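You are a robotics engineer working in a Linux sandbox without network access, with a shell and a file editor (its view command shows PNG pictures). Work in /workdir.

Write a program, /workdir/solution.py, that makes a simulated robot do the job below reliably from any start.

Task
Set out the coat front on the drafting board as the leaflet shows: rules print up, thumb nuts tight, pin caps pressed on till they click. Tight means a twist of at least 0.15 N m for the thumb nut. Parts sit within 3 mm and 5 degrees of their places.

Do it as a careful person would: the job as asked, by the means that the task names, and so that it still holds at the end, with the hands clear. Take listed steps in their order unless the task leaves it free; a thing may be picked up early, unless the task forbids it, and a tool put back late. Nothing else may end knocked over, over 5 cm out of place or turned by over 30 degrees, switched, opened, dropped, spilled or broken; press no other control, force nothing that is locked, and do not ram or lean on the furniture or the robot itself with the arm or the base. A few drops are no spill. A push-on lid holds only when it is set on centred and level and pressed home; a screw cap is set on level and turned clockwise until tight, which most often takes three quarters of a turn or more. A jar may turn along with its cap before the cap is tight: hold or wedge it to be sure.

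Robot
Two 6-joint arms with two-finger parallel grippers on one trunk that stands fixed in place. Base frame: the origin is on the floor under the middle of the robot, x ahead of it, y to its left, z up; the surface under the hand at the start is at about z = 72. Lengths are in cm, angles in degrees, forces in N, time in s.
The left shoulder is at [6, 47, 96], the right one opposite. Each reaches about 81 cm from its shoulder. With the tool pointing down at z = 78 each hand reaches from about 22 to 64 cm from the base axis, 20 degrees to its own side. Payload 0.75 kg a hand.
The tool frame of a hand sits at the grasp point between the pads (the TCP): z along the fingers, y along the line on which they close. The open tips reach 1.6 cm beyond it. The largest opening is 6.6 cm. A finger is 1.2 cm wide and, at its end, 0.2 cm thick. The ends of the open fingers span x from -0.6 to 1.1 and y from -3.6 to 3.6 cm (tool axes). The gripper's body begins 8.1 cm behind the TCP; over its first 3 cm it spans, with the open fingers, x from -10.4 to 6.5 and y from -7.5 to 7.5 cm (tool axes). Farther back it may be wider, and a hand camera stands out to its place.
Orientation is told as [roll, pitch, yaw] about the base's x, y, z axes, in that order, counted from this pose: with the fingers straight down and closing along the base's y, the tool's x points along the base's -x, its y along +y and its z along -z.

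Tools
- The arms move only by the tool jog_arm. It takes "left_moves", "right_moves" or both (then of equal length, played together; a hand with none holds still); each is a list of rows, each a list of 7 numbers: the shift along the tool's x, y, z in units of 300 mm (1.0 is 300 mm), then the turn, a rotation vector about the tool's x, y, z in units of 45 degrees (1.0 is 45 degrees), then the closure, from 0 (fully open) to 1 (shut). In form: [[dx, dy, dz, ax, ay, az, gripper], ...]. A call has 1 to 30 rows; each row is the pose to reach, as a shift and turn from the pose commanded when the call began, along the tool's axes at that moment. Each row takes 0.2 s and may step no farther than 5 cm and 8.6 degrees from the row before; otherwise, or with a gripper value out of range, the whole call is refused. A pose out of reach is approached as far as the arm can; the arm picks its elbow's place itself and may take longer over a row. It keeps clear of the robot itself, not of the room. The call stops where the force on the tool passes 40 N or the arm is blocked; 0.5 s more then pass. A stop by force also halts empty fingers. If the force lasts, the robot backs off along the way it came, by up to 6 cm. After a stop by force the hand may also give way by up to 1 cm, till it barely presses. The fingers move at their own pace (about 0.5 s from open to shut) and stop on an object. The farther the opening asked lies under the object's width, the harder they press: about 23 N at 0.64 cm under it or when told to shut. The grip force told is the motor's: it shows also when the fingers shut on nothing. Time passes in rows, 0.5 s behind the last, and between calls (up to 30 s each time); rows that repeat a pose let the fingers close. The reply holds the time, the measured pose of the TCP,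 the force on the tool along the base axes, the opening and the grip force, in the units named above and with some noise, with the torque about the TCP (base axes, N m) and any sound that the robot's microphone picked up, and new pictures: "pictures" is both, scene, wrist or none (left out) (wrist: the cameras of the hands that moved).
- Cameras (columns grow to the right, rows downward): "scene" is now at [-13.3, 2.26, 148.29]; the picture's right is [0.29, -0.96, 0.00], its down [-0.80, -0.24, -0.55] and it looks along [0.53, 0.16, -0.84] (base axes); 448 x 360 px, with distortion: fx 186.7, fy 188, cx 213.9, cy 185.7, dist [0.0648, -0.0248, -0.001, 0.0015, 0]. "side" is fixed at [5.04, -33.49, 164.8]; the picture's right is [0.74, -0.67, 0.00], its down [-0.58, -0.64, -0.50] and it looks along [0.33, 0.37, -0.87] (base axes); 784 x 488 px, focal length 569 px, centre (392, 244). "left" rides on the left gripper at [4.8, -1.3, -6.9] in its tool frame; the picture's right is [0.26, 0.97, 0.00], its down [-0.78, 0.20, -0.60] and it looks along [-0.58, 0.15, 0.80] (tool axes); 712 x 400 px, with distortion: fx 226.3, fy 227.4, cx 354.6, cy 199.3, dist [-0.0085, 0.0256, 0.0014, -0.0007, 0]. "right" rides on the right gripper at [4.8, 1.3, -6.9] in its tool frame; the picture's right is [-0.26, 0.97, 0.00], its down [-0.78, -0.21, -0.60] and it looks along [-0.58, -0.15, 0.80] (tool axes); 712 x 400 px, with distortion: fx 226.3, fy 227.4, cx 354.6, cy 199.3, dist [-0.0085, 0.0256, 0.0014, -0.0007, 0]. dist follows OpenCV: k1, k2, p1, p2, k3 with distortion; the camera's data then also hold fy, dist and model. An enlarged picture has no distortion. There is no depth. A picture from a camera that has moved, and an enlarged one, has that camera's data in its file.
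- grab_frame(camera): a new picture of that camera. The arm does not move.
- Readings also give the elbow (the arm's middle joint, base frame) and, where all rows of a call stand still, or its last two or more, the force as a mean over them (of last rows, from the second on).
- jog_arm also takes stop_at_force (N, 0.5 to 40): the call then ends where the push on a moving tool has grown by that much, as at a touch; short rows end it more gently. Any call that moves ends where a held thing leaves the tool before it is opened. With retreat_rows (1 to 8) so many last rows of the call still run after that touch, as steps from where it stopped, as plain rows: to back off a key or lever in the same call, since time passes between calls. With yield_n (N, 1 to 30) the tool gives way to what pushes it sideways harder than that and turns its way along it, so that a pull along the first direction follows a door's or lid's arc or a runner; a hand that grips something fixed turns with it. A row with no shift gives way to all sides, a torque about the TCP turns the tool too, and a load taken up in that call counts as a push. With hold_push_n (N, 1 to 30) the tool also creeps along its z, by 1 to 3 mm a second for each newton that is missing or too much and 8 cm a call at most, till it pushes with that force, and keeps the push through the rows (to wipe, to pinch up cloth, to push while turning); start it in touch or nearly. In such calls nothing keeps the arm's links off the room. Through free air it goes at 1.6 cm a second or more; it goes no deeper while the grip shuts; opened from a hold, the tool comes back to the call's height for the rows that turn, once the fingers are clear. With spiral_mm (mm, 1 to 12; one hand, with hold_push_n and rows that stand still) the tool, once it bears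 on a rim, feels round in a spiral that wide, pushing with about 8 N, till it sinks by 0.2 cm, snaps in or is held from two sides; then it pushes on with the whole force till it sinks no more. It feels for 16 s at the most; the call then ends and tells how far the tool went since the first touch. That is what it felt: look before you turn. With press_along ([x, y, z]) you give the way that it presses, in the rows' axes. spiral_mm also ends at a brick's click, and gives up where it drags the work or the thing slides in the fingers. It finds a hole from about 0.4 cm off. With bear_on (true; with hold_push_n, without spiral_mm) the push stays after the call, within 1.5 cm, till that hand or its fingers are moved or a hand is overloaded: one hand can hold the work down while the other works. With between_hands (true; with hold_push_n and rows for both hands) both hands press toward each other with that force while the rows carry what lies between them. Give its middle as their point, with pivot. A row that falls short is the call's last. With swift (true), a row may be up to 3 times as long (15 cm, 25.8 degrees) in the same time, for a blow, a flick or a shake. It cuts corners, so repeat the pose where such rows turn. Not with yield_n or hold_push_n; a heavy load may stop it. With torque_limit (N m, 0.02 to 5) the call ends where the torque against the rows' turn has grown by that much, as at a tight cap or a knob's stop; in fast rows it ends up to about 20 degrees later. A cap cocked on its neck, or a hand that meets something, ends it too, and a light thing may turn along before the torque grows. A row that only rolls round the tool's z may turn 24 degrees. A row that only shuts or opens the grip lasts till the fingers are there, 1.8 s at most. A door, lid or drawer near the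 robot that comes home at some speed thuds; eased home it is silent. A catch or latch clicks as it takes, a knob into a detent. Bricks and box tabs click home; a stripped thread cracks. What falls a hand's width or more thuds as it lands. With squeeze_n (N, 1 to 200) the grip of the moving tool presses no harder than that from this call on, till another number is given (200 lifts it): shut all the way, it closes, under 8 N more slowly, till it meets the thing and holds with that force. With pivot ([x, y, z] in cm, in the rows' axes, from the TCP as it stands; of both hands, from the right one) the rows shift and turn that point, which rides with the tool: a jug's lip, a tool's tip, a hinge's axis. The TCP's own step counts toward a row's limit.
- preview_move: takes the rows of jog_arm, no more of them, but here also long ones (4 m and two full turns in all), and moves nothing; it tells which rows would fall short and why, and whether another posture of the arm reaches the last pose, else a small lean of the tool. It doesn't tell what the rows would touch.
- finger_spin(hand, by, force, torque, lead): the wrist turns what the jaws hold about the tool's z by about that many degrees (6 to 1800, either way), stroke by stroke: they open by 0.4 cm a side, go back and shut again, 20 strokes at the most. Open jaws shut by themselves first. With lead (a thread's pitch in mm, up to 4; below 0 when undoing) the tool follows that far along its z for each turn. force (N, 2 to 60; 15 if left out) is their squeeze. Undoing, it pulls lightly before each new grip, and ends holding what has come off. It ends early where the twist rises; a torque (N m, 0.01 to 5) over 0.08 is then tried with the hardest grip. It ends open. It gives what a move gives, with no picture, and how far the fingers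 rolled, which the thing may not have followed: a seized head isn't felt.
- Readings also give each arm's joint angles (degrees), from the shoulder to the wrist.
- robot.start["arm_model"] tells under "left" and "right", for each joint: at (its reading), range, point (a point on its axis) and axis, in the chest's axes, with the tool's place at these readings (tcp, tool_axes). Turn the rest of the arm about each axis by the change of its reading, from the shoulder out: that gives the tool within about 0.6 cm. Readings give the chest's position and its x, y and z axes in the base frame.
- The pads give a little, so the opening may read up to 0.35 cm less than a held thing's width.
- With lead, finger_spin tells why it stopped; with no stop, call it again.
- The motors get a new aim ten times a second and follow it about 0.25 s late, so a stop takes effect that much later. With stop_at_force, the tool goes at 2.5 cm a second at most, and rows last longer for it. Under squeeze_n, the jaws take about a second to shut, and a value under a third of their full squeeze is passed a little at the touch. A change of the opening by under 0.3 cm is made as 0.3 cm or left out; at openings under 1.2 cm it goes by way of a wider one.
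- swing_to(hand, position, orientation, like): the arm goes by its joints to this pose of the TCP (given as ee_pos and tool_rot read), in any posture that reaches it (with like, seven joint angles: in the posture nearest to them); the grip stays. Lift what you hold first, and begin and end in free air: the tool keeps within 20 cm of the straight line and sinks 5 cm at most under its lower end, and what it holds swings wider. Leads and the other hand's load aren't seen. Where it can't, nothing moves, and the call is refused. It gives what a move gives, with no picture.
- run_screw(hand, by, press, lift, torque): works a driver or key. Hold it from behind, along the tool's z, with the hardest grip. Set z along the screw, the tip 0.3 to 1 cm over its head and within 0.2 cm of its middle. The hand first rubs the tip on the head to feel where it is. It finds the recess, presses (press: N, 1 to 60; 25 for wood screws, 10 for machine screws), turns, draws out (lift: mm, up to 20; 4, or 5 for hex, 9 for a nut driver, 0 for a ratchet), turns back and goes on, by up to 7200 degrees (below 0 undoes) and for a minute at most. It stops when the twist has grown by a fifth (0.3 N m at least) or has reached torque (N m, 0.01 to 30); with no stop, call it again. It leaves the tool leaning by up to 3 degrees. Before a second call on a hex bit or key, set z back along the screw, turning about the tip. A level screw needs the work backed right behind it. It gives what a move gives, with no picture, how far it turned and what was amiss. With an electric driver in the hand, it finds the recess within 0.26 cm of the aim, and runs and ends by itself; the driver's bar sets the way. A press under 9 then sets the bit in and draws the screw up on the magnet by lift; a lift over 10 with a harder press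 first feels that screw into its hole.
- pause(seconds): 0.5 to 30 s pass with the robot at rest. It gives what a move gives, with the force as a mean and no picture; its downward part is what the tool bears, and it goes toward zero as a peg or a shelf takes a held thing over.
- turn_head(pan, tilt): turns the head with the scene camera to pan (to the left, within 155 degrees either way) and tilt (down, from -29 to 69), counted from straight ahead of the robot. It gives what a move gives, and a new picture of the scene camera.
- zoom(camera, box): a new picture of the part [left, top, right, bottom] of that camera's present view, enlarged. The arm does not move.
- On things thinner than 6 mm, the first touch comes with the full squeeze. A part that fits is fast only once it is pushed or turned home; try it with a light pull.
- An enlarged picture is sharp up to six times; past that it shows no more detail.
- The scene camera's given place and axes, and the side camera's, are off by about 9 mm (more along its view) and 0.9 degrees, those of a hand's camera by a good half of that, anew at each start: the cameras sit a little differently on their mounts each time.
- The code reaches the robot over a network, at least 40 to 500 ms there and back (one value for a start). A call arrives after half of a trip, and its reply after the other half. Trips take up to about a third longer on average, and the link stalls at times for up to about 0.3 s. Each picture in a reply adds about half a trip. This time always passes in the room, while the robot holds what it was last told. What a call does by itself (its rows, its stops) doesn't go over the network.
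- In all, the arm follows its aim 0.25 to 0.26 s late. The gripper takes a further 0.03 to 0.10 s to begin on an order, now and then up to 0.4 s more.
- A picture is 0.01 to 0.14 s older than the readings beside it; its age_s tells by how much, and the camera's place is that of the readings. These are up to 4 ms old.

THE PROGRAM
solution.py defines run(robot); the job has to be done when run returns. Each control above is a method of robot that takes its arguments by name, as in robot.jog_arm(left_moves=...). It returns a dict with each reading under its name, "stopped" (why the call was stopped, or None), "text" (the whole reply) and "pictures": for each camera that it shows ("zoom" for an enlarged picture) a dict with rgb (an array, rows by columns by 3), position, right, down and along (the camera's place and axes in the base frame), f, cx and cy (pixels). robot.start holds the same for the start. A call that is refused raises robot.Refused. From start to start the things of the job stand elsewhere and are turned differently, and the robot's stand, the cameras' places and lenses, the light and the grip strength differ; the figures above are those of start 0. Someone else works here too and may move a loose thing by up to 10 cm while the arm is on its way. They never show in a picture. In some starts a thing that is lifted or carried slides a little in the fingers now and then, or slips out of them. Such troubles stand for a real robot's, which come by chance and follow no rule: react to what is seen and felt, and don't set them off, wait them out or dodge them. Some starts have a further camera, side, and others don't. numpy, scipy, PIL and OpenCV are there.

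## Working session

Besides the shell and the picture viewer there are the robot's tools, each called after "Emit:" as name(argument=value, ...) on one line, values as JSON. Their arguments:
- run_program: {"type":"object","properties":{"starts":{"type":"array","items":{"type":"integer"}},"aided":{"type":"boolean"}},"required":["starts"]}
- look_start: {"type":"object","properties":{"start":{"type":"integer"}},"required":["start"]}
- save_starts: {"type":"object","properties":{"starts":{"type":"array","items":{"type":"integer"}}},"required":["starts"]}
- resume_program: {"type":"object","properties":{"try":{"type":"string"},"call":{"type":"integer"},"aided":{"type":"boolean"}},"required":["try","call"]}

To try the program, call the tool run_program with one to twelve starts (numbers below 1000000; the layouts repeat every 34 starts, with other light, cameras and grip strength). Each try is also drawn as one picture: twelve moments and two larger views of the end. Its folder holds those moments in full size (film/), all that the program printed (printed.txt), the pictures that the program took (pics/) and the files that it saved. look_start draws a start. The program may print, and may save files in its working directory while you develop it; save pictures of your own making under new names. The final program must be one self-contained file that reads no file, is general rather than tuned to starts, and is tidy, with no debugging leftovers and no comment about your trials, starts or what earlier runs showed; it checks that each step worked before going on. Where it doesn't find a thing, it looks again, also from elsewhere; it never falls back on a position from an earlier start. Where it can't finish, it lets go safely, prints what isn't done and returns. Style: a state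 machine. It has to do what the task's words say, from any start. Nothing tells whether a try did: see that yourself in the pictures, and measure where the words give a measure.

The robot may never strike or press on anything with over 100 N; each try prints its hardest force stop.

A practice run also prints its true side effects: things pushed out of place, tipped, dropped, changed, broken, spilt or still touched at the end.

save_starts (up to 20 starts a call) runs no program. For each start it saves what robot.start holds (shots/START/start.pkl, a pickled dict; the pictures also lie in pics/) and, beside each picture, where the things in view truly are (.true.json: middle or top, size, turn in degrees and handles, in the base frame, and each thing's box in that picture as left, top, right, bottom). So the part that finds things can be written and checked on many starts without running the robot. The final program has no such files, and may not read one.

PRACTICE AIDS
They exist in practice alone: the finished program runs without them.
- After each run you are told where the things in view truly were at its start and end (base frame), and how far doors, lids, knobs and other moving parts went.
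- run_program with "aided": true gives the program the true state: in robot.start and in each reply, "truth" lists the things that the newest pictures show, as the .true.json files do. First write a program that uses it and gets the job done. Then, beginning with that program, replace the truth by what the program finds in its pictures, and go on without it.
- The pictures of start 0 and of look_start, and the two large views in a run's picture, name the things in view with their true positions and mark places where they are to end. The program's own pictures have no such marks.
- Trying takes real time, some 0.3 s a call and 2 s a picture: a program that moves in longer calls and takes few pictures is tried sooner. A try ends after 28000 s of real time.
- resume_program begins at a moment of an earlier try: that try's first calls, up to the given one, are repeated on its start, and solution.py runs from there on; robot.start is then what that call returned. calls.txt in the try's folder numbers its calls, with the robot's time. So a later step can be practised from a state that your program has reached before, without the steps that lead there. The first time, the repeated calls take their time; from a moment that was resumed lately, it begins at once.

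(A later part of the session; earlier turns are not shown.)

```bash
cd /workdir && cat src/40_arm.py src/45_setup.py
```

```text
# ----------------------------------------------------------------------------
# One arm: calibration against the board, and motion that allows for joint friction
# ----------------------------------------------------------------------------

SHOULDER = np.array([6.0, 47.0, 96.0])  # the left one
FULL_OPENING = 6.6
WRIST_SPAN = 60.2
JOINT_RANGE = np.array([[-174, -103, 18, -174, -104, -174], [174, 69.8, 177, 174, 125, 174]]) * DEG
JOINT_STIFFNESS = np.array([34000, 34000, 34000, 6000, 6000, 6000])  # N cm for each radian


class Mishap(Exception):
    """Something went wrong on the way: the hand met an obstacle or lost what it held."""


class Resistance(Mishap):
    """A turn has met the torque that it was to stop at."""


class Slip(Mishap):
    """The part has left the fingers."""


class Calibration:
    """Joint offsets, camera mount and base offset of one arm, from its pictures of the board."""
    SPREAD = np.r_[np.full(6, 2.5 * DEG), np.full(3, 0.5), np.full(3, 0.6 * DEG),
                   1.5, 1.5, 1.0, 0.4 * DEG, 0.4 * DEG, 2 * DEG]
    MISFIT = np.linalg.inv(stiffness(0.04, 0.1))

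    def __init__(self, shoulder):
        self.shoulder = shoulder
        self.x = np.zeros(18)
        self.sightings = []
        self.local = None

    def base(self):
        return nudged(flat(*self.shoulder), self.x[12:]) @ flat(*-self.shoulder)

    def modelled(self, q):
        return self.base() @ forward(self.shoulder, q + self.x[:6])[0]

    def leftover(self, T):
        """What the last picture showed beyond the model; it fades with the distance from there."""
        if self.local is None:
            return np.zeros(6)
        where, twist = self.local
        apart = twist_between(where, T)
        return twist * np.exp(-(apart[:3] @ apart[:3]) / 12 ** 2 - (apart[3:] @ apart[3:]) / 0.5 ** 2)

    def tool(self, q):
        T = self.modelled(q)
        return nudged(T, self.leftover(T))

    def postures(self, T):
        """Joint readings and wrist spans for many tool poses."""
        q, span = inverse(self.shoulder, inv(self.base()) @ T)
        return q - self.x[:6], span

    def joints(self, T):
        """The joint readings at which the tool truly has the pose T, or comes nearest to it."""
        return np.clip(self.postures(nudged(T, -self.leftover(T)))[0], *JOINT_RANGE)

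    def camera(self, tool, mount):
        return tool @ mount @ nudged(np.eye(4), self.x[6:12])

    def compare(self, sighting):
        """How far a sighting puts the board off, the derivative of that, and its uncertainty."""
        q, mount, seen, covariance, board = sighting
        base, origin = self.base(), board[:3, 3]
        tool, points, axes = forward(self.shoulder, q + self.x[:6])
        tool, points, axes = base @ tool, apply(base, points), axes @ base[:3, :3].T
        camera = self.camera(tool, mount)
        J = np.hstack([np.vstack([np.cross(axes, origin - points).T, axes.T]),
                       twists_about(camera[:3, 3], camera[:3, :3], origin),
                       twists_about(self.shoulder, np.eye(3), origin)])
        lever = twists_about(tool[:3, 3], np.eye(3), origin)
        weight = np.linalg.inv(covariance + lever @ self.MISFIT @ lever.T)
        return twist_between(camera @ seen, board), J, weight, lever

    def learn(self, view, fit, board):
        covariance = np.linalg.inv(fit.information + stiffness(20, 60))
        sighting = (view.q, view.mount, inv(view.camera) @ fit.T, covariance, board)
        self.sightings = self.sightings[:14] + self.sightings[14:][-40:] + [sighting]
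        for _ in range(3 if len(self.sightings) < 14 else 1):
            A, b = np.diag(self.SPREAD ** -2), -self.x / self.SPREAD ** 2
            for each in self.sightings:
                miss, J, weight, _ = self.compare(each)
                trust = 1 if len(self.sightings) < 4 else 1 / (1 + miss @ weight @ miss / 30)
                A += trust * J.T @ weight @ J
                b += trust * J.T @ weight @ miss
            self.x = self.x + np.linalg.solve(A, b)
        miss, _, weight, lever = self.compare(sighting)
        self.local = self.modelled(view.q), self.MISFIT @ lever.T @ weight @ miss


class Slack:
    """How far each joint's command must lead it: its sag under gravity, and friction against its motion."""

    def __init__(self):
        self.x = np.array([[0, 0, -1.3, 0.3], [0, -1.2, -1.3, 0.7], [0, -0.3, 0, 0.45],
                           [0, 0, 0, 0.15], [0, -0.3, 0, 0.15], [0, 0, 0, 0.25]])[:, [0, 1, 3]] * DEG
        self.P = np.tile(np.diag(np.array([0.05, 0.3, 0.15]) * DEG) ** 2, (6, 1, 1))

    def terms(self, shoulder, q, sense):
        tool, points, axes = forward(shoulder, q)
        masses = [(points[2], 1.0, 2), (points[3], 1.0, 3), ((points[3] + tool[:3, 3]) / 2, 1.6, 5)]
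        load = sum(weight * (np.arange(6) < carried_by) * np.einsum('ij,ij->i', axes, np.cross(at - points, -UP))
                   for at, weight, carried_by in masses)
        return np.c_[np.ones(6), load / [1, 150, 60, 16, 16, 1], sense]

    def lead(self, terms):
        return (self.x * terms).sum(1)

    def learn(self, terms, lead, joints):
        for j in np.flatnonzero(joints):
            self.P[j, 0, 0] += (0.05 * DEG) ** 2
            spread = self.P[j] @ terms[j]
            gain = spread / (terms[j] @ spread + (0.1 * DEG) ** 2)
            self.x[j] += gain * (lead[j] - self.x[j] @ terms[j])
            self.P[j] -= np.outer(gain, spread)

    def forget(self):
        self.x[:, 0] = 0
        self.P[:, 0, :] = self.P[:, :, 0] = 0
        self.P[:, 0, 0] = (self.x[:, 2] + 0.1 * DEG) ** 2


class Arm:
    """Moves one hand to true poses, and takes pictures with it."""

    def __init__(self, robot, name, board):
        self.robot, self.name, self.board = robot, name, board
        self.side = 1 if name == 'left' else -1
        self.shoulder = SHOULDER * [1, self.side, 1]
        self.calibration, self.slack = Calibration(self.shoulder), Slack()
        self.closure, self.clicked = 0.0, False
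        self.load = self.hold = self.mount = None
        self.read(robot.start)
        self.lose_command()

    def read(self, reply):
        self.reply = reply
        roll, pitch, yaw = np.array(reply[self.name + '_tool_rot']) * DEG
        self.told = pose(rot(2, yaw) @ rot(1, pitch) @ rot(0, roll) @ DOWNWARD, reply[self.name + '_ee_pos'])
        q = np.array(reply[self.name + '_joint angles'])[[0, 1, 3, 4, 5, 6]] * DEG
        q[[0, 3, 5]] *= -self.side
        exact = inverse(self.shoulder, self.told, np.copysign(1, q[4]))[0]
        self.q = exact if np.abs(exact - q).max() < 0.6 * DEG else q
        self.opening = reply[self.name + '_opening']
        self.force = np.array(reply[self.name + '_contact_force'])

    def call(self, control, **arguments):
        self.read(getattr(self.robot, control)(**arguments))
        self.clicked |= any(word in str(self.reply.get('heard')) for word in ('snap', 'click'))
        return self.reply

    def lose_command(self):
        """After the robot has set the command itself, it is estimated anew from the readings."""
        self.slack.forget()
        self.command = self.q + self.slack.lead(self.slack.terms(self.shoulder, self.q, np.zeros(6)))

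    @property
    def tool(self):
        return self.calibration.tool(self.q)

    @property
    def held(self):
        """The pose of the part in the hand."""
        return self.tool @ inv(self.hold)

    def set_opening(self, opening):
        self.closure = float(np.clip(1 - opening / FULL_OPENING, 0, 1))

    def grip(self, opening):
        self.set_opening(opening)
        self.wait(2)

    def play(self, commands, **options):
        """Sends joint commands as rows of jog_arm."""
        commands = self.within_limits([np.clip(q, *JOINT_RANGE) for q in commands])
        while commands:
            start = inv(forward(self.shoulder, self.command)[0])
            steps = [start @ forward(self.shoulder, q)[0] for q in commands[:30]]
            rows = [np.r_[T[:3, 3] / 30, rotvec(T[:3, :3]) / (45 * DEG), self.closure].tolist() for T in steps]
            reply = self.call('jog_arm', **{self.name + '_moves': rows}, **(options if len(commands) <= 30 else {}))
            self.command, commands = commands[:30][-1], commands[30:]
            if reply['stopped'] or 'out of reach' in reply['text']:
                self.lose_command()
                why = str(reply['stopped'] or 'a pose was out of reach')
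                raise (Slip if 'left the tool' in why else Resistance if 'torque' in why else Mishap)(why)
        if self.load and self.opening < self.load.shape.width - 1.0:
            raise Slip('the fingers have shut on nothing')

    def route(self, start, goal, pace):
        """Joint angles along a straight line of the TCP, one for each row, easing out at the end."""
        A, B = forward(self.shoulder, start)[0], forward(self.shoulder, goal)[0]
        way = twist_between(A, B)
        length = max(np.linalg.norm(way[:3]) / pace, np.linalg.norm(way[3:]) / (6.5 * DEG),
                     np.abs(goal - start)[[0, 3, 4, 5]].sum() / (7.5 * DEG))
        if length <= 0.35:
            return [goal]
        count = int(np.ceil(length + 1.2))
        steps = np.minimum(1, np.minimum(np.arange(count) * 0.5 + 0.6, np.arange(count)[::-1] * 0.5 + 0.25))
        path = []
        for share in np.cumsum(steps)[:-1] / steps.sum():
            between = start + share * (goal - start)
            T = forward(self.shoulder, between)[0]
            T[:3, 3] = A[:3, 3] + share * way[:3]
            wrist = T[:3, 3] - HAND * T[:3, 2] - self.shoulder
            T[:3, 3] -= wrist * max(0, 1 - WRIST_SPAN / np.linalg.norm(wrist))
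            q = inverse(self.shoulder, T, np.copysign(1, between[4]))[0]
            path.append(between + wrap(q - between))
        return path + [goal]

    def move(self, *goals, pace=4.0, **options):
        """Goes through the true tool poses given; pace is in cm for each row."""
        path = [self.q]
        for goal in goals:
            path += self.route(path[-1], self.calibration.joints(goal), pace)
        self.follow(path[1:], **options)

    def follow(self, path, touching=False, dwell=0, **options):
        """Goes through joint angles, one set for each row; in free air it learns the slack from the outcome."""
        lead, commands, before = self.command - self.q, [], self.q
        for previous, q in zip([before] + path, path):
            moving = np.abs(q - previous) > 0.025 * DEG
            terms = self.slack.terms(self.shoulder, q, np.sign(q - previous))
            lead = np.where(moving, self.slack.lead(terms), lead)
            commands.append(q + lead)
        self.play(commands + commands[-1:] * dwell, **options)
        if not touching:
            self.slack.learn(terms, self.command - self.q, moving)
        trace_move(self, before, path[-1], terms, moving, not touching)  #D

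    def push_down(self, point, newtons):
        """Strains the joints so that a point of the tool bears so much harder straight down."""
        _, points, axes = forward(self.shoulder, self.q + self.calibration.x[:6])
        strain = np.einsum('ij,ij->i', axes, np.cross(point - points, -UP)) * newtons / JOINT_STIFFNESS
        self.play([self.command + share * strain for share in (0.5, 1, 1)])

    def within_limits(self, commands):
        """Halves the steps that are too long for one row."""
        result, waiting = [self.command], commands[::-1]
        while waiting:
            way = twist_between(forward(self.shoulder, result[-1])[0], forward(self.shoulder, waiting[-1])[0])
            if np.linalg.norm(way[:3]) < 4.7 and np.linalg.norm(way[3:]) < 8 * DEG:
                result.append(waiting.pop())
            else:
                waiting.append((result[-1] + waiting[-1]) / 2)
        return result[1:]

    def settle(self, goal, cm=0.08, degrees=0.6, tries=6):
        """Corrects the pose until the readings agree with the goal."""
        for _ in range(tries):
            miss = twist_between(self.tool, goal)
            if np.linalg.norm(miss[:3]) < cm and np.linalg.norm(miss[3:]) < degrees * DEG:
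                return True
            self.move(goal, pace=1.0)
        return False

    def wait(self, rows=1, **options):
        self.play([self.command] * rows, **options)

    def swing(self, T):
        """Goes by the joints to a pose as the robot reads it; this also makes the command known."""
        R = T[:3, :3] @ DOWNWARD
        angles = np.array([np.arctan2(R[2, 1], R[2, 2]), -np.arcsin(R[2, 0]), np.arctan2(R[1, 0], R[0, 0])])
        q = inverse(self.shoulder, T)[0]
        like = np.insert(q * [-self.side, 1, 1, -self.side, 1, -self.side], 2, 0)
        self.call('swing_to', hand=self.name, position=T[:3, 3].tolist(),
                  orientation=(angles / DEG).tolist(), like=(like / DEG).tolist())
        self.slack.forget()
        self.command = q

    def place_view(self, view):
        view.tool = self.calibration.tool(view.q)
        view.camera = self.calibration.camera(view.tool, view.mount)
        if self.load:
            self.load.T = view.tool @ inv(self.hold)

    def snapshot(self):
        """The hand camera's view, from the last reply if that has one."""
        if self.name not in self.reply.get('pictures', {}):
            self.wait(pictures='wrist')
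        view = View(self.reply.pop('pictures')[self.name])
        view.q, view.opening = self.q, self.opening
        view.mount = self.mount = inv(forward(self.shoulder, self.q)[0]) @ view.told
        self.place_view(view)
        return view

    def enlarge(self, view, point, radius):
        """An enlarged picture of what lies within radius of a point; the hand has not moved since view."""
        half = np.clip(radius * view.focal[0] / max(apply(inv(view.camera), point)[2], 3), 34, 150) * np.array([1.78, 1])
        corner = np.clip(view.project(point) - half, 0, np.array(view.rgb.shape[1::-1]) - 2 * half)
        box = np.r_[corner, corner + 2 * half].astype(int).tolist()
        close = View(self.robot.zoom(camera=self.name, box=box)['pictures']['zoom'])
        drift = view.camera @ inv(view.told) @ close.told @ inv(view.camera)
        close.camera, close.tool, close.opening = drift @ view.camera, drift @ view.tool, view.opening
        return close

    def look(self):
        """A view whose camera pose is corrected by the board, if enough of that is in sight."""
        view = self.snapshot()
        fit = self.board.follow(view)
        if fit.agreeing > 40 and fit.share > 0.55:
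            self.calibration.learn(view, fit, self.board.T)
            self.place_view(view)
        view.board_fit = fit  #D
        return view


def comfortable(q, span, longest, shoulder_limit=68.5):
    """Whether postures keep away from the joints' ends and from the singular ones."""
    return ((span < longest) & (np.abs(q[..., 0]) < 150 * DEG) & (q[..., 1] > -70 * DEG) & (q[..., 1] < shoulder_limit * DEG)
            & (q[..., 2] < 160 * DEG) & (np.abs(q[..., 3]) < 120 * DEG) & (q[..., 4] > 14 * DEG)
            & (q[..., 4] < 120 * DEG) & (np.abs(q[..., 5]) < 168 * DEG))


def find_board(robot, board):
    """Finds the board with the head camera; the world frame is then tied to this pose."""
    for pan, tilt in ((10, 52), (-20, 50), (35, 50), (5, 38)):
        wide = View(robot.turn_head(pan=pan, tilt=tilt)['pictures']['scene'])
        size = np.array(wide.rgb.shape[1::-1])
        for y in (14, -14, 42):
            centre = np.array([46.0, y, BOARD_Z])
            corner = np.clip(wide.project(centre) - size / 5, 0, size * 0.6)
            box = np.r_[corner, corner + size * 0.4].astype(int).tolist()
            view = View(robot.zoom(camera='scene', box=box)['pictures']['zoom'])
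            for guess in board.guesses(view, centre, 42)[:4]:
                fit = fit_edges(view, board, guess, stiffness(1, 1), (8, 4, 2))
                log('board', fit.seen, fit.agreeing, fit.T[:3, 3], heading(fit.T[:2, 0]) / DEG)  #D
                if fit.agreeing > 230 and fit.share > 0.55:
                    board.T = flat(*fit.T[:2, 3], BOARD_Z, heading(fit.T[:2, 0]))
                    return True
    return False


def viewpoints(arm, mount, count):
    """Widely differing, safe tool poses from which the hand camera sees the board."""
    random, board, n = np.random.default_rng(0), arm.board.T, 6000
    ys = sorted([board[1, 3] - 6 * arm.side, 46 * arm.side if arm.side > 0 else -30])
    places = random.uniform([26, ys[0], 82], [board[0, 3] + 4, ys[1], 102], (n, 3))
    angles = random.uniform([-180, -20, -20], [180, 45, 20], (n, 3)) * DEG
    T = poses(tool_down(angles[:, 0], angles[:, 1]) @ rot(0, angles[:, 2]), places)
    q, span = inverse(arm.shoulder, T)
    good = comfortable(q, span, 57.5) & (np.abs(q[:, 3]) < 60 * DEG) & (q[:, 4] > 25 * DEG)
    T, q = T[good], q[good]
    body = carry(T, np.vstack([finger_points(FULL_OPENING)[::3], BODY]))
    rear = arm.board.corners()[:, 0].max()
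    good = ((body[..., 2] > 81) & (body[..., 0] < rear - 2) & ((body[..., 0] > 23) | (body[..., 2] > 90))).all(1)
    marks = apply(board, grid(np.linspace(-15, 15, 5), np.linspace(-10, 10, 4), [0]))
    cameras = T @ mount
    seen = np.einsum('nji,nmj->nmi', cameras[:, :3, :3], marks - cameras[:, None, :3, 3])
    x, y = (seen[..., k] / np.maximum(seen[..., 2], 0.01) for k in (0, 1))
    in_sight = ((np.abs(x) < 1.25) & (y > -0.83) & ((y < -0.1) | ((np.abs(x) < 0.35) & (y < 0.6)))).mean(1)
    sight_line = cameras[:, :3, 3] - board[:3, 3]
    distance = np.linalg.norm(sight_line, axis=1)
    good &= (in_sight > 0.65) & (sight_line[:, 2] > 0.55 * distance) & (distance < 46)
    T, q = T[good], q[good] * [2, 2, 1.5, 1, 1, 0.6]
    chosen = [np.argmin((distance - 30 * in_sight)[good])]
    while len(chosen) < min(count, len(T)):
        chosen.append(np.linalg.norm(q[:, None] - q[chosen], axis=2).min(1).argmax())
    tour = chosen[:1]
    while len(tour) < len(chosen):
        tour.append(min(set(chosen) - set(tour), key=lambda k: np.abs(q[k] - q[tour[-1]]).max()))
    return T[tour]


def calibrate(arm):
    """Shows the board to the hand camera from many postures; False if too few views fit."""
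    random = np.random.default_rng(0)
    for T in viewpoints(arm, arm.snapshot().mount, 14):
        arm.move(T, pictures='wrist')
        view = arm.snapshot()
        doubt = 1 / (1 + len(arm.calibration.sightings))
        for attempt in range(25):
            jolt = np.zeros(6) if attempt == 0 else random.normal(size=6) * [2, 2, 1, 0.03, 0.03, 0.05] * doubt ** 0.5
            reaches = (28, 14, 7, 3, 2) if doubt > 0.2 or attempt else (10, 5, 3, 2)
            fit = fit_edges(view, arm.board, nudged(arm.board.T, jolt), stiffness(1, 2), reaches)
            if fit.agreeing > 120 and fit.share > 0.7:
                arm.calibration.learn(view, fit, arm.board.T)
                break
        if attempt: log(keep(view, 'cal_' + arm.name, fit), arm.name, 'cal', attempt, fit.seen, fit.agreeing)  #D
    log(arm.name, 'x', arm.calibration.x[:6] / DEG, tw(arm.calibration.x[6:12]), tw(arm.calibration.x[12:]), '\n', arm.slack.x.T / DEG)  #D
    return len(arm.calibration.sightings) >= 7
```

```bash
cd /workdir && cat src/50_parts.py src/60_scene.py
```

```text
# ----------------------------------------------------------------------------
# What the parts look like. A part's frame: middle of its underside, z up
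# ----------------------------------------------------------------------------

SPINS = np.arange(0, -360, -10) * DEG  # clockwise, as a nut is screwed on


class Shape:
    """An edge model with a colour: log red and log blue over green, which sheen pales and glare may whiten."""
    OUTLINE, CREASE, HOLE, BARE = range(4)
    shade = 0.0  # how much darker it may be where it is expected than where it is sought

    def __init__(self, name, chroma, palest, levels=(0, 9), glare=0.0):
        self.name, self.chroma = name, np.array(chroma, np.float32)
        self.palest, self.levels, self.glare = palest, levels, glare

    def likeness(self, logs, slack=1.0):
        chroma, level = logs[..., ::2] - logs[..., 1:2], logs.mean(-1)
        share = np.clip(chroma @ self.chroma / (self.chroma @ self.chroma + 1e-9), self.palest, 1.5)
        darkest, brightest = self.levels[0] - self.shade * (slack > 1), self.levels[1]
        off = ((chroma - share[..., None] * self.chroma) ** 2).sum(-1) + (level - np.clip(level, darkest, brightest)) ** 2
        spread = slack * (0.09 + 0.07 * share * np.linalg.norm(self.chroma))
        like = np.exp(-0.5 * off / spread ** 2) * np.minimum(0.3 + share, 1) ** 2
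        return like if slack == 1 else np.maximum(like, self.glare * np.clip((logs.min(-1) - 4.95) / 0.35, 0, 1))

    def tint(self, view, points):
        """How like the colour the picture is at those of the points that it shows."""
        points = points[view.shows(points)]
        if not len(points):
            return 0.0
        return float(self.likeness(view.sample(view.log, view.project(points)[None]), 1.7).mean())

    def image(self, view):
        return view.log

    def score(self, profiles, at, kinds, scale):
        logs = cv2.blur(profiles, (3, 1))
        level, like = np.exp(logs), self.likeness(logs, 2.3)
        bright = level.mean(-1)
        step = np.linalg.norm(level[:, at - 2] - level[:, at + 2], axis=-1)
        inside, outside = np.maximum(like[:, at - 4], like[:, at - 7]), like[:, at + 5]
        member = np.clip(inside * 3, 0.4, 1)
        darker = np.clip(3 * (1 - bright[:, at + 3] / bright[:, at - 3]), 0, 1)
        gate = np.choose(kinds[:, None], [member * np.clip(1.3 - outside / (inside + 0.02), 0.2, 1),
                                          member * 0.6, member * (0.3 + 0.7 * darker), np.full(inside.shape, 0.5)])
        contrast = step / (np.maximum(bright[:, at - 4], bright[:, at + 4]) + 20)
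        return step, np.clip((contrast - 0.04) / 0.2, 0, 1) * gate

    def fit(self, view, T, prior, reaches, anchor=None):
        fit = fit_edges(view, self, T, prior, reaches, anchor)
        fit.merit = self.merit(view, fit) if fit.seen else 0.0
        fit.inputs = (self.name, T, prior, reaches, anchor, fit.T, fit.merit)  #D
        return fit

    def best_fit(self, view, T, prior, starts=8, reaches=(6, 3, 2)):
        """The best of several fits begun around T, as far off as the prior allows."""
        random = np.random.default_rng(0)
        best = self.fit(view, T, prior, reaches)
        for jolt in random.multivariate_normal(np.zeros(6), np.linalg.inv(prior), starts):
            if best.merit < 0.9:
                best = max(best, self.fit(view, nudged(T, jolt), prior, reaches, T))
        return best

    def middle_of(self, T):
        return apply(T, self.middle)

    def doubt(self, T, level, height, degrees):
        """Information matrix of a resting part's pose that is known to within so many cm and degrees."""
        lever = twists_about(self.middle_of(T), T[:3, :3], T[:3, 3])
        lever[:3, :3] = np.eye(3)
        spread = np.r_[level, level, height, np.minimum(self.looseness * degrees, 15) * DEG]
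        return np.linalg.inv(lever * spread ** 2 @ lever.T)


class Plate(Shape):
    """A flat rule with holes."""
    height, shade = 0.5, 0.9
    leeway = 0.25  # how much too high the fingers may take it

    def __init__(self, name, outline, spine, width, holes, *colour):
        super().__init__(name, *colour)
        self.outline, self.spine, self.width = outline, np.array(spine), width
        self.holes = np.c_[holes, np.zeros((len(holes), 2))]
        self.rim = polyline(outline, 0.3, True)
        self.bores = np.vstack([polyline(circle(hole[:2], 0.355, 12, 0, -2 * np.pi), 1, True) for hole in self.holes])
        self.radius = np.linalg.norm(outline, axis=1).max()
        cells = grid(np.arange(-15, 15, 0.13), np.arange(-5, 2, 0.13), [self.height])
        depth = np.array([cv2.pointPolygonTest(np.float32(outline), (x, y), True) for x, y, _ in cells])
        self.surface, self.inner = cells[depth > 0], cells[depth > 0.25][::11]
        self.middle = self.surface.mean(0) - UP * self.height / 2
        self.hull = self.rim[::4, :3]
        self.straight = len(outline) == 4
        self.reversible = self.straight and abs(sum(holes)) < 0.1
        self.looseness = np.array([0.05 if self.straight else 0.4, 0.6, 1])
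        self.holds, self.hold_costs = self.grasps()

    def grasps(self):
        """Tool poses, in the part's frame, that pinch it edge to edge, and what speaks against each."""
        at, flip, tilt = grid(np.arange(len(self.spine)), [0, 180], np.arange(-50, 51, 5)).T
        yaw = heading(np.gradient(self.spine, axis=0).T)[at] + flip * DEG
        R = tool_down(yaw, tilt * DEG)
        tips = np.c_[self.spine[at], FINGER[-1, 1] * np.abs(np.sin(tilt * DEG)) - 0.05]
        unseen = ((tips[:, None] - self.hull) * rot(2, yaw)[:, None, :, 0]).sum(2).max(1) - 5.5
        offset = np.linalg.norm(tips[:, :2] - self.middle[:2], axis=1)
        return poses(R, tips - R @ [PAD, 0, TIP])[:, None], (offset / 6) ** 2 + np.maximum(unseen, 0) / 8

    def edges(self, view, T):
        top, bottom = (view.project(apply(T, self.rim[:, :3] + z * UP)) for z in (self.height, 0))
        facing = ((apply(inv(T), view.camera[:3, 3]) - self.rim[:, :3]) * self.rim[:, 6:]).sum(1) > 0
        run = view.project(apply(T, self.rim[:, :3] + 0.01 * self.rim[:, 3:6])) - bottom
        depth = np.abs(((top - bottom) * run[:, ::-1]) @ [1, -1]) / (np.linalg.norm(run, axis=1) + 1e-9)
        deep = facing & (depth > 3)
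        groups = [(self.rim[~facing], 1, self.OUTLINE), (self.rim[facing & ~deep], 0.5, self.OUTLINE),
                  (self.rim[deep], 0, self.OUTLINE), (self.rim[deep], 1, self.CREASE), (self.bores, 1, self.HOLE)]
        return visible(view, T, [(rows + np.r_[0, 0, share * self.height, np.zeros(6)], kind) for rows, share, kind in groups])

    def merit(self, view, fit):
        """From 0 to 1: how well outline, holes and colour bear the fit out."""
        outline, holes = (fit.agrees[fit.kinds == kind] for kind in (self.OUTLINE, self.HOLE))
        fit.in_sight = len(outline) / len(self.rim)
        fit.parts = outline.sum() / (len(outline) + 2), holes.sum() / (len(holes) + 1), self.tint(view, apply(fit.T, self.inner))  #D
        return (outline.sum() / (len(outline) + 2) * min(1.0, 0.4 + 0.85 * hole_share(fit))
                * min(1.0, 0.3 + 1.3 * self.tint(view, apply(fit.T, self.inner))))

    def paint(self, mask, view, T):
        for z in (0, self.height):
            fill(mask, view.project(apply(T, self.rim[:, :3] + z * UP)))

    def guesses(self, view, centre, half):
        """Poses within half of centre at which the colour matches the outline; best first."""
        scale, size = 3, int(3 * self.radius + 6)
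        plan, points = likeness_plan(self, view, centre + self.height * UP, half + size / scale, scale)
        found = []
        for yaw in np.arange(0, 180 if self.straight else 360, 4) * DEG if (plan > 0.3).sum() > 30 else ():
            drawing = np.zeros((2 * size + 1, 2 * size + 1), np.float32)
            fill(drawing, (self.outline @ rot(2, yaw)[:2, :2].T * scale)[:, ::-1] + size)
            around = cv2.dilate(drawing, np.ones((5, 5))) - drawing
            match = cv2.matchTemplate(plan, drawing / drawing.sum() - 0.8 * around / around.sum(), cv2.TM_CCORR)
            found += [(value, yaw, points[row + size, column + size]) for value, row, column in peaks(match, 2, 5)]
        result = []
        for value, yaw, point in sorted(found, key=lambda entry: -entry[0]):
            if value > 0.06 and len(result) < 4 and all(np.linalg.norm(point - T[:3, 3]) > 2.5 for T in result):
                result.append(flat(*point[:2], centre[2], yaw))
        return result

    def detect(self, view, centre, half):
        """Fits of the part within half of centre, which is at the height of what it lies on."""
        fits = []
        for guess in self.guesses(view, centre, half):
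            fit = self.fit(view, guess, self.doubt(guess, 1.5, 0.8, 6), (10, 5, 3, 2))
            if self.straight and fit.merit > 0.12:
                fit = self.slid(view, fit)
            fits.append(fit)
        return fits

    def slid(self, view, fit):
        """The best fit of a straight rule that is slid along itself, or turned end for end."""
        steps = np.arange(-6, 6.1, 0.15)
        ring = np.c_[circle((0, 0), 0.6, 8), np.full(8, self.height)]
        end = np.abs(self.outline[0, 0])
        marks = [(hole + self.height * UP, hole + ring) for hole in self.holes]
        marks += [([side * (end + 0.45), 0, self.height], [[side * (end - 0.3), 0, self.height]]) for side in (-1, 1)]
        for T in [fit.T] + [fit.T @ flat(0, 0, 0, np.pi)] * (not self.reversible):
            contrast = np.zeros(len(steps))
            for bare, coloured in marks:
                points = apply(T, np.vstack([bare, coloured]) + steps[:, None, None] * [1, 0, 0])
                like = self.likeness(logs := view.sample(view.log, view.project(points)), 1.7)
                apart = np.minimum(np.abs(logs[:, 1:] - logs[:, :1]).max(2), 0.4)
                contrast += (like[:, 1:] * apart).mean(1) * view.shows(points[:, 0])
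            for step in steps[np.argmax(contrast)], 0:
                fit = max(fit, self.fit(view, T @ flat(step, 0, 0), self.doubt(T, 0.5, 0.8, 3), (6, 3, 2)),
                          key=lambda each: each.merit + hole_share(each))
        return fit


class Round(Shape):
    """A turned part: a coloured body and what sticks out below it, each given by its profile of (radius, z)."""
    looseness = np.array([1, 1, 15])

    def __init__(self, name, profiles, sides, top, bottom, *colour):
        super().__init__(name, *colour)
        self.sides = sides
        self.pieces = [np.vstack([np.c_[circle((0, 0), r, sides), np.full(sides, z)] for r, z in profile]) for profile in profiles]
        self.radius, self.base, self.height = self.pieces[0][:, 0].max(), profiles[0][0][1], profiles[0][-1][1]
        self.width, self.middle, self.holes = 2 * self.radius, UP * (self.base + self.height) / 2, np.zeros((1, 3))
        self.leeway = 0.7 * (self.height - self.base) / 2
        self.faces = [[(polyline(circle((0, 0), abs(r), sides)[::int(np.sign(r))], 0.14, True) + np.r_[z * UP, np.zeros(6)],
                        self.CREASE if r > 0 else self.HOLE) for r in radii] for radii, z in ((top, self.height), (bottom, 0))]
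        cells = grid(*[np.arange(-1.3, 1.31, 0.13)] * 2, np.linspace(0, self.height, 21))
        bounds = np.array([point for profile in profiles[::-1] for point in profile]).T
        self.surface = cells[np.hypot(*cells.T[:2]) <= np.interp(cells[:, 2], bounds[1], bounds[0])]
        self.inner = self.middle + grid(*[[-0.45, 0, 0.45]] * 2, [-0.2, 0.2]) * self.radius
        self.hull = np.vstack(self.pieces)[::sides // 4]
        R = tool_down(SPINS, np.arange(-180, 180, 5)[:, None] * DEG)
        self.holds, self.hold_costs = poses(R, self.middle - R @ [PAD, 0, TIP - 0.35]), np.zeros(len(R))

    def hulls(self, view, T):
        for piece in self.pieces:
            pixels = view.project(apply(T, piece)).astype(np.float32)
            order = cv2.convexHull(pixels, returnPoints=False).ravel()
            yield piece[order], pixels[order]

    def edges(self, view, T):
        hulls, groups = list(self.hulls(view, T)), []
        eye = apply(inv(T), view.camera[:3, 3])[2]
        in_front = 0 if eye > self.base else len(hulls) - 1

        def depth_in(hull, rows):
            return np.array([cv2.pointPolygonTest(hull[1], tuple(u), True) for u in view.project(apply(T, rows[:, :3]))])

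        for k, (corners, _) in enumerate(hulls):
            steps = np.roll(corners, -1, 0) - corners
            ends = np.cumsum(np.linalg.norm(steps, axis=1))
            marks = np.arange(0.07, ends[-1], 0.14)
            at = np.searchsorted(ends, marks)
            along = steps[at] / np.linalg.norm(steps[at], axis=1, keepdims=True)
            points = corners[at] + steps[at] - along * (ends[at] - marks)[:, None]
            rows = np.c_[points, along, points - corners.mean(0)]
            if k != in_front:
                rows = rows[depth_in(hulls[in_front], rows) < -1.5]
            groups.append((rows, self.BARE if k else self.OUTLINE))
        if not -1 < eye < self.height + 1:
            groups += [(rows[depth_in(hulls[0], rows) > 3], kind) for rows, kind in self.faces[int(eye < 0)]]
        return visible(view, T, groups)

    def merit(self, view, fit):
        """From 0 to 1: how well outline, other edges and colour bear the fit out."""
        outline, others = fit.agrees[fit.kinds == self.OUTLINE], fit.agrees[fit.kinds != self.OUTLINE]
        fit.in_sight = view.shows(apply(fit.T, self.hull)).mean()
        fit.parts = outline.sum() / (len(outline) + 2), (others.sum() + 3) / (len(others) + 4), self.tint(view, apply(fit.T, self.inner))  #D
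        return (outline.sum() / (len(outline) + 2) * min(1.0, 0.6 + 0.5 * (others.sum() + 3) / (len(others) + 4))
                * min(1.0, 0.35 + 1.5 * self.tint(view, apply(fit.T, self.inner))))

    def paint(self, mask, view, T):
        for _, pixels in self.hulls(view, T):
            fill(mask, pixels)

    def spots(self, view, centre, half):
        """Middles of round patches of the colour within half of centre; best first."""
        scale = 5
        plan, points = likeness_plan(self, view, centre + self.middle, half, scale)
        blob = cv2.GaussianBlur(plan, (0, 0), 0.55 * self.radius * scale) - cv2.GaussianBlur(plan, (0, 0), 1.5 * self.radius * scale)
        return [points[row, column] for value, row, column in peaks(blob, 12, int(1.6 * self.radius * scale)) if value > 0.07]

    def attitudes(self, view, middle, reaches, spread=0.8):
        """Fits of the part around a middle: upright, upside down and lying in every direction."""
        turns = [np.eye(3), rot(0, np.pi)] + [rot(2, yaw) @ rot(1, np.pi / 2) for yaw in np.arange(12) * 30 * DEG]
        for k, R in enumerate(turns):
            T = pose(R, middle - R @ self.middle)
            yield self.fit(view, T, self.doubt(T, spread, spread, 2 if k < 2 else 12), reaches)

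    def flipped(self, T):
        return T @ pose(rot(0, np.pi), 2 * self.middle)

    def support(self, fit):
        """Ranks rival attitudes: edges beyond the outline count for one, and none reaches below the table."""
        others = fit.agrees[fit.kinds != self.OUTLINE]
        sunk = max(0, TABLE_Z - 0.5 - apply(fit.T, self.hull)[:, 2].min())
        return fit.merit + 0.1 * np.tanh((2.5 * others.sum() - 1.5 * len(others)) / 20) + 0.02 * fit.T[2, 2] - 0.2 * sunk

    def detect(self, view, centre, half):
        """Fits of the part within half of centre, which is at the height of what it lies on."""
        fits = []
        for spot in self.spots(view, centre, half):
            tried = []
            for fit in self.attitudes(view, spot, (5, 3, 2)):
                tried.append(fit)
                if not 0.25 < tried[0].merit < 0.8:
                    break
            fits.append(max(tried, key=self.support))
        return fits


def hole_share(fit):
    holes = fit.agrees[fit.kinds == Shape.HOLE]
    return holes.sum() / (len(holes) + 1)


def visible(view, T, groups):
    """Edge points in sight as fit_edges takes them, from groups of (rows, kind)."""
    rows = np.vstack([group for group, _ in groups])
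    kinds = np.concatenate([np.full(len(group), kind) for group, kind in groups])
    seen = view.shows(apply(T, rows[:, :3]), 0.08)
    return rows[seen, :3], rows[seen, 3:6], rows[seen, 6:], kinds[seen]


def fill(mask, pixels):
    cv2.fillPoly(mask, [np.round(np.clip(pixels, -3000, 3000) * 16).astype(np.int32)], 1, shift=4)


def peaks(image, count, apart):
    image = image.copy()
    for _ in range(count):
        row, column = np.unravel_index(image.argmax(), image.shape)
        yield image[row, column], row, column
        cv2.circle(image, (int(column), int(row)), apart, -1, -1)


def likeness_plan(shape, view, centre, half, scale):
    """Seen from above, how like the shape's colour each point is; 0 where it is out of sight."""
    logs, points = view.plan(view.log, centre, half, scale)
    coarse = points[::3, ::3]
    seen = view.shows(coarse.reshape(-1, 3), 0.3).reshape(coarse.shape[:2]).astype(np.float32)
    return (shape.likeness(logs) * cv2.resize(seen, logs.shape[:2])).astype(np.float32), points


def armhole(*colour):
    t = np.linspace(0, 1, 60)[:, None]
    spine = (1 - t) ** 3 * [-5.7, 0] + 3 * t * (1 - t) * ((1 - t) * [-2.17, -6.9] + t * [2.73, -1.15]) + t ** 3 * [5.7, 0]
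    mask = np.zeros((700, 1600), np.uint8)
    for centre, radius in [(point, 0.7) for point in spine] + [(spine[0], 1.05), (spine[-1], 1.05)]:
        cv2.circle(mask, tuple(np.round((centre + [8, 5]) * 100).astype(int).tolist()), round(radius * 100), 1, -1)
    contour = cv2.findContours(mask, cv2.RETR_EXTERNAL, cv2.CHAIN_APPROX_NONE)[0][0]
    outline = cv2.approxPolyDP(contour, 1.6, True)[::-1, 0] / 100 - [8, 5]
    return Plate('armhole template', outline, spine[10:51:4], 1.4, [-5.7, 5.7], *colour)


def rule(name, length, holes, *colour):
    spine = [(x, 0) for x in np.linspace(-0.44, 0.44, 15) * length]
    return Plate(name, rectangle((0, 0), length, 2.0), spine, 2.0, holes, *colour)


LONG = rule('long rule', 28.8, [-13, -7.6, 1.6, 13], (0.59, -0.70), 0.65)
TOP_RULE = rule('top rule', 16.2, [-6.5, -0.4, 6.5], (0, 0), 1, (5.2, 9))
CHEST_RULE = rule('chest rule', 16.2, [-6.5, 6.5], (0.85, -0.11), 0.4)
WAIST_RULE = rule('waist rule', 16.2, [-6.5, 6.5], (-0.42, 0.36), 0.4)
POCKET_RULE = rule('pocket rule', 16.2, [-6.5, 6.5], (0.09, -0.85), 0.3)
LAPEL = rule('lapel rule', 23.9, [-10.74, 10.74], (-0.6, -0.48), 0.6)
ARMHOLE = armhole((0.36, 0.62), 0.25)
NUT = Round('thumb nut', [[(1.3, 0.5), (1.3, 1.5)], [(0.6, 0), (0.6, 0.5)]], 12, [1.3, -0.33], [-0.33], (0.27, -1.15), 0.5, (0, 9), 0.6)
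CAP = Round('pin cap', [[(0.8, 0), (0.8, 1.5), (0.773, 1.6), (0.7, 1.673), (0.6, 1.7)]], 32, [], [-0.33], (0.06, -0.07), 1, (3.0, 4.75))
PEG = Round('button peg', [[(0.8, 1.2), (0.8, 2.75), (0.767, 2.875), (0.675, 2.967), (0.55, 3.0)],
                           [(0.26, 0), (0.4, 0.1), (0.4, 1.2)]], 32, [], [], (0.45, 0.2), 0.22)


# ----------------------------------------------------------------------------
# The scene: where the parts are, where they belong, and what stands in the way
# ----------------------------------------------------------------------------

STAND = (18.0, 84.0)  # x and z of the front edge of the robot's own stand


class Thing:
    """A part that has been seen; place is set once it has been put there."""

    def __init__(self, shape, T, quality=1.0):
        self.shape, self.T, self.quality, self.place = shape, T, quality, None

    @property
    def middle(self):
        return self.shape.middle_of(self.T)

    def covers(self, point, margin):
        return np.linalg.norm(apply(self.T, self.shape.surface[::3])[:, :2] - point[:2], axis=1).min() < margin


class Place:
    """Where a part belongs. So far above that it first meets its pins or its hole (entry), is held by all of them
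    (caught), and may be when let go (highest); margin is how far aside it may then seem."""

    def __init__(self, board, shape, x, y, z, yaw=0.0):
        self.board, self.shape, self.on_board = board, shape, flat(x, y, z, yaw)
        self.move, self.presses, self.settled, self.done = None, 0, False, False
        holes = apply(self.on_board, shape.holes)[:, :2]
        tips = [height for pin, height in PINS.items() if np.linalg.norm(holes - pin, axis=1).min() < 0.1]
        self.entry = max(tips, default=0) - z
        self.caught = {NUT: 0.72, CAP: 0.55}.get(shape, min(tips, default=0) - z - 0.45)
        self.highest = self.caught if shape in (NUT, CAP) else 0.4
        self.margin = {NUT: 0.13, CAP: 0.3, PEG: 0.3}.get(shape, 0.8)

    @property
    def T(self):
        return self.board.T @ self.on_board

    @property
    def poses(self):
        return [self.T] + [self.T @ flat(0, 0, 0, np.pi)] * (isinstance(self.shape, Plate) and self.shape.reversible)

    def gap(self, T):
        """How far above the place the highest hole of a part with this pose is; inf if the part isn't in line with it."""
        misses = [apply(T, self.shape.holes) - apply(home, self.shape.holes) for home in self.poses]
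        return min((miss[:, 2].max() for miss in misses if T[2, 2] > 0.95 and np.abs(miss[:, :2]).max() < 0.25), default=np.inf)


def stretch(arms, place):
    """How far a place is from the nearer shoulder, seen from above."""
    return min(np.linalg.norm((place.T[:3, 3] - apply(arm.calibration.base(), arm.shoulder))[:2]) for arm in arms)


def leaflet(board, arms):
    """The places of all parts in the leaflet's order; within a step, the one farthest away comes first."""
    lapel = np.array([[WAIST, FRONT], [TOP, -0.4]])
    steps = [[(LONG, 0.5, y, 0) for y in (SIDE, FRONT)],
             [(CHEST_RULE, CHEST, 0, 0.5, np.pi / 2), (TOP_RULE, TOP, 0, 0.5, np.pi / 2)],
             [(POCKET_RULE, POCKET, 0, 0.5, np.pi / 2), (WAIST_RULE, WAIST, 0, 0.5, np.pi / 2)],
             [(LAPEL, *lapel.mean(0), 1.0, heading(lapel[1] - lapel[0]))],
             [(ARMHOLE, (CHEST + TOP) / 2, SIDE, 1.0)],
             [(NUT, *pin, PINS[pin] - 0.8) for pin in STUDS],
             [(CAP, *pin, PINS[pin] - 0.8) for pin in PINS if pin not in STUDS],
             [(PEG, *hole, -PEG.base) for hole in BUTTONHOLES]]
    return [place for step in steps
            for place in sorted((Place(board, *entry) for entry in step), key=lambda place: -stretch(arms, place))]


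def at_rest(shape, T):
    """A fitted pose with a slight lean, which is mere noise, taken out."""
    axis = T[:3, 2]
    if abs(axis[2]) < np.cos((3 if isinstance(shape, Plate) else 12) * DEG):
        return T
    R = turn(np.cross(axis, np.sign(axis[2]) * UP)) @ T[:3, :3]
    return pose(R, shape.middle_of(T) - R @ shape.middle)


class Terrain:
    """How high things stand, on a grid: exactly, widened by a narrow and a wide margin, and with room for unknown
    things around the parts and the board; and where the table between the trays and the board is bare."""
    CELL, CORNER, SIZE = 0.2, np.array([0.0, -75.0]), (450, 800)

    def __init__(self, board, without=None):
        self.exact = np.full(self.SIZE, TABLE_Z, np.float32)
        corners = board.corners()
        cv2.fillPoly(self.exact, [self.cells(corners)[:, ::-1].copy()], BOARD_Z)
        clouds = [apply(thing.T, thing.shape.surface) for thing in board.things if thing is not without]
        clouds += [apply(board.T, grid([-0.2, 0, 0.2], [-0.2, 0, 0.2], [height]) + (*pin, 0)) for pin, height in PINS.items()]
        for cloud in clouds:
            np.maximum.at(self.exact, tuple(self.cells(cloud).T), cloud[:, 2])
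        x, y = (self.CORNER[k] + np.indices(self.SIZE)[k] * self.CELL for k in (0, 1))
        behind = (x - corners[:, 0].max() - 7.5) * (np.abs(y - board.T[1, 3]) < 24)
        self.exact = np.maximum(self.exact, TABLE_Z + np.minimum(2 * behind, 36), dtype=np.float32)  # the leaflet
        self.narrow, self.wide = self.widened(0.4), self.widened(1.4)
        self.roomy = np.maximum(self.wide, BOARD_Z)
        known, used = np.zeros(self.SIZE, np.uint8), np.zeros(self.SIZE, np.uint8)
        lain_on = self.cells(np.vstack(board.found_at + [board.T[:3, 3]]))
        used[tuple(lain_on.T)] = 1
        cv2.fillConvexPoly(known, cv2.convexHull(np.vstack([lain_on, self.cells(np.vstack(clouds + [corners]))])[:, ::-1].copy()), 1)
        beyond, from_trays = (cv2.distanceTransform(1 - mask, cv2.DIST_L2, 3) * self.CELL for mask in (known, used))
        self.bare = (beyond == 0) & (from_trays > 5.5) & (self.wide == TABLE_Z)
        self.unknown = np.maximum(self.roomy, TABLE_Z + np.minimum(2.5 * (beyond - 3), 11))
        self.unknown[x < STAND[0] + 2.5] = STAND[1]

    def cells(self, points):
        return np.clip(np.rint((points[..., :2] - self.CORNER) / self.CELL).astype(np.int32), 0, np.int32(self.SIZE) - 1)

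    def widened(self, margin):
        size = 2 * round(margin / self.CELL) + 1
        return cv2.dilate(self.exact, cv2.getStructuringElement(cv2.MORPH_ELLIPSE, (size, size)))

    def heights(self, layer, points):
        cells = self.cells(points)
        return layer[cells[..., 0], cells[..., 1]]

    def gap(self, layer, points):
        """How far each set of points keeps above a layer."""
        return (points[..., 2] - self.heights(layer, points)).min(-1)
```

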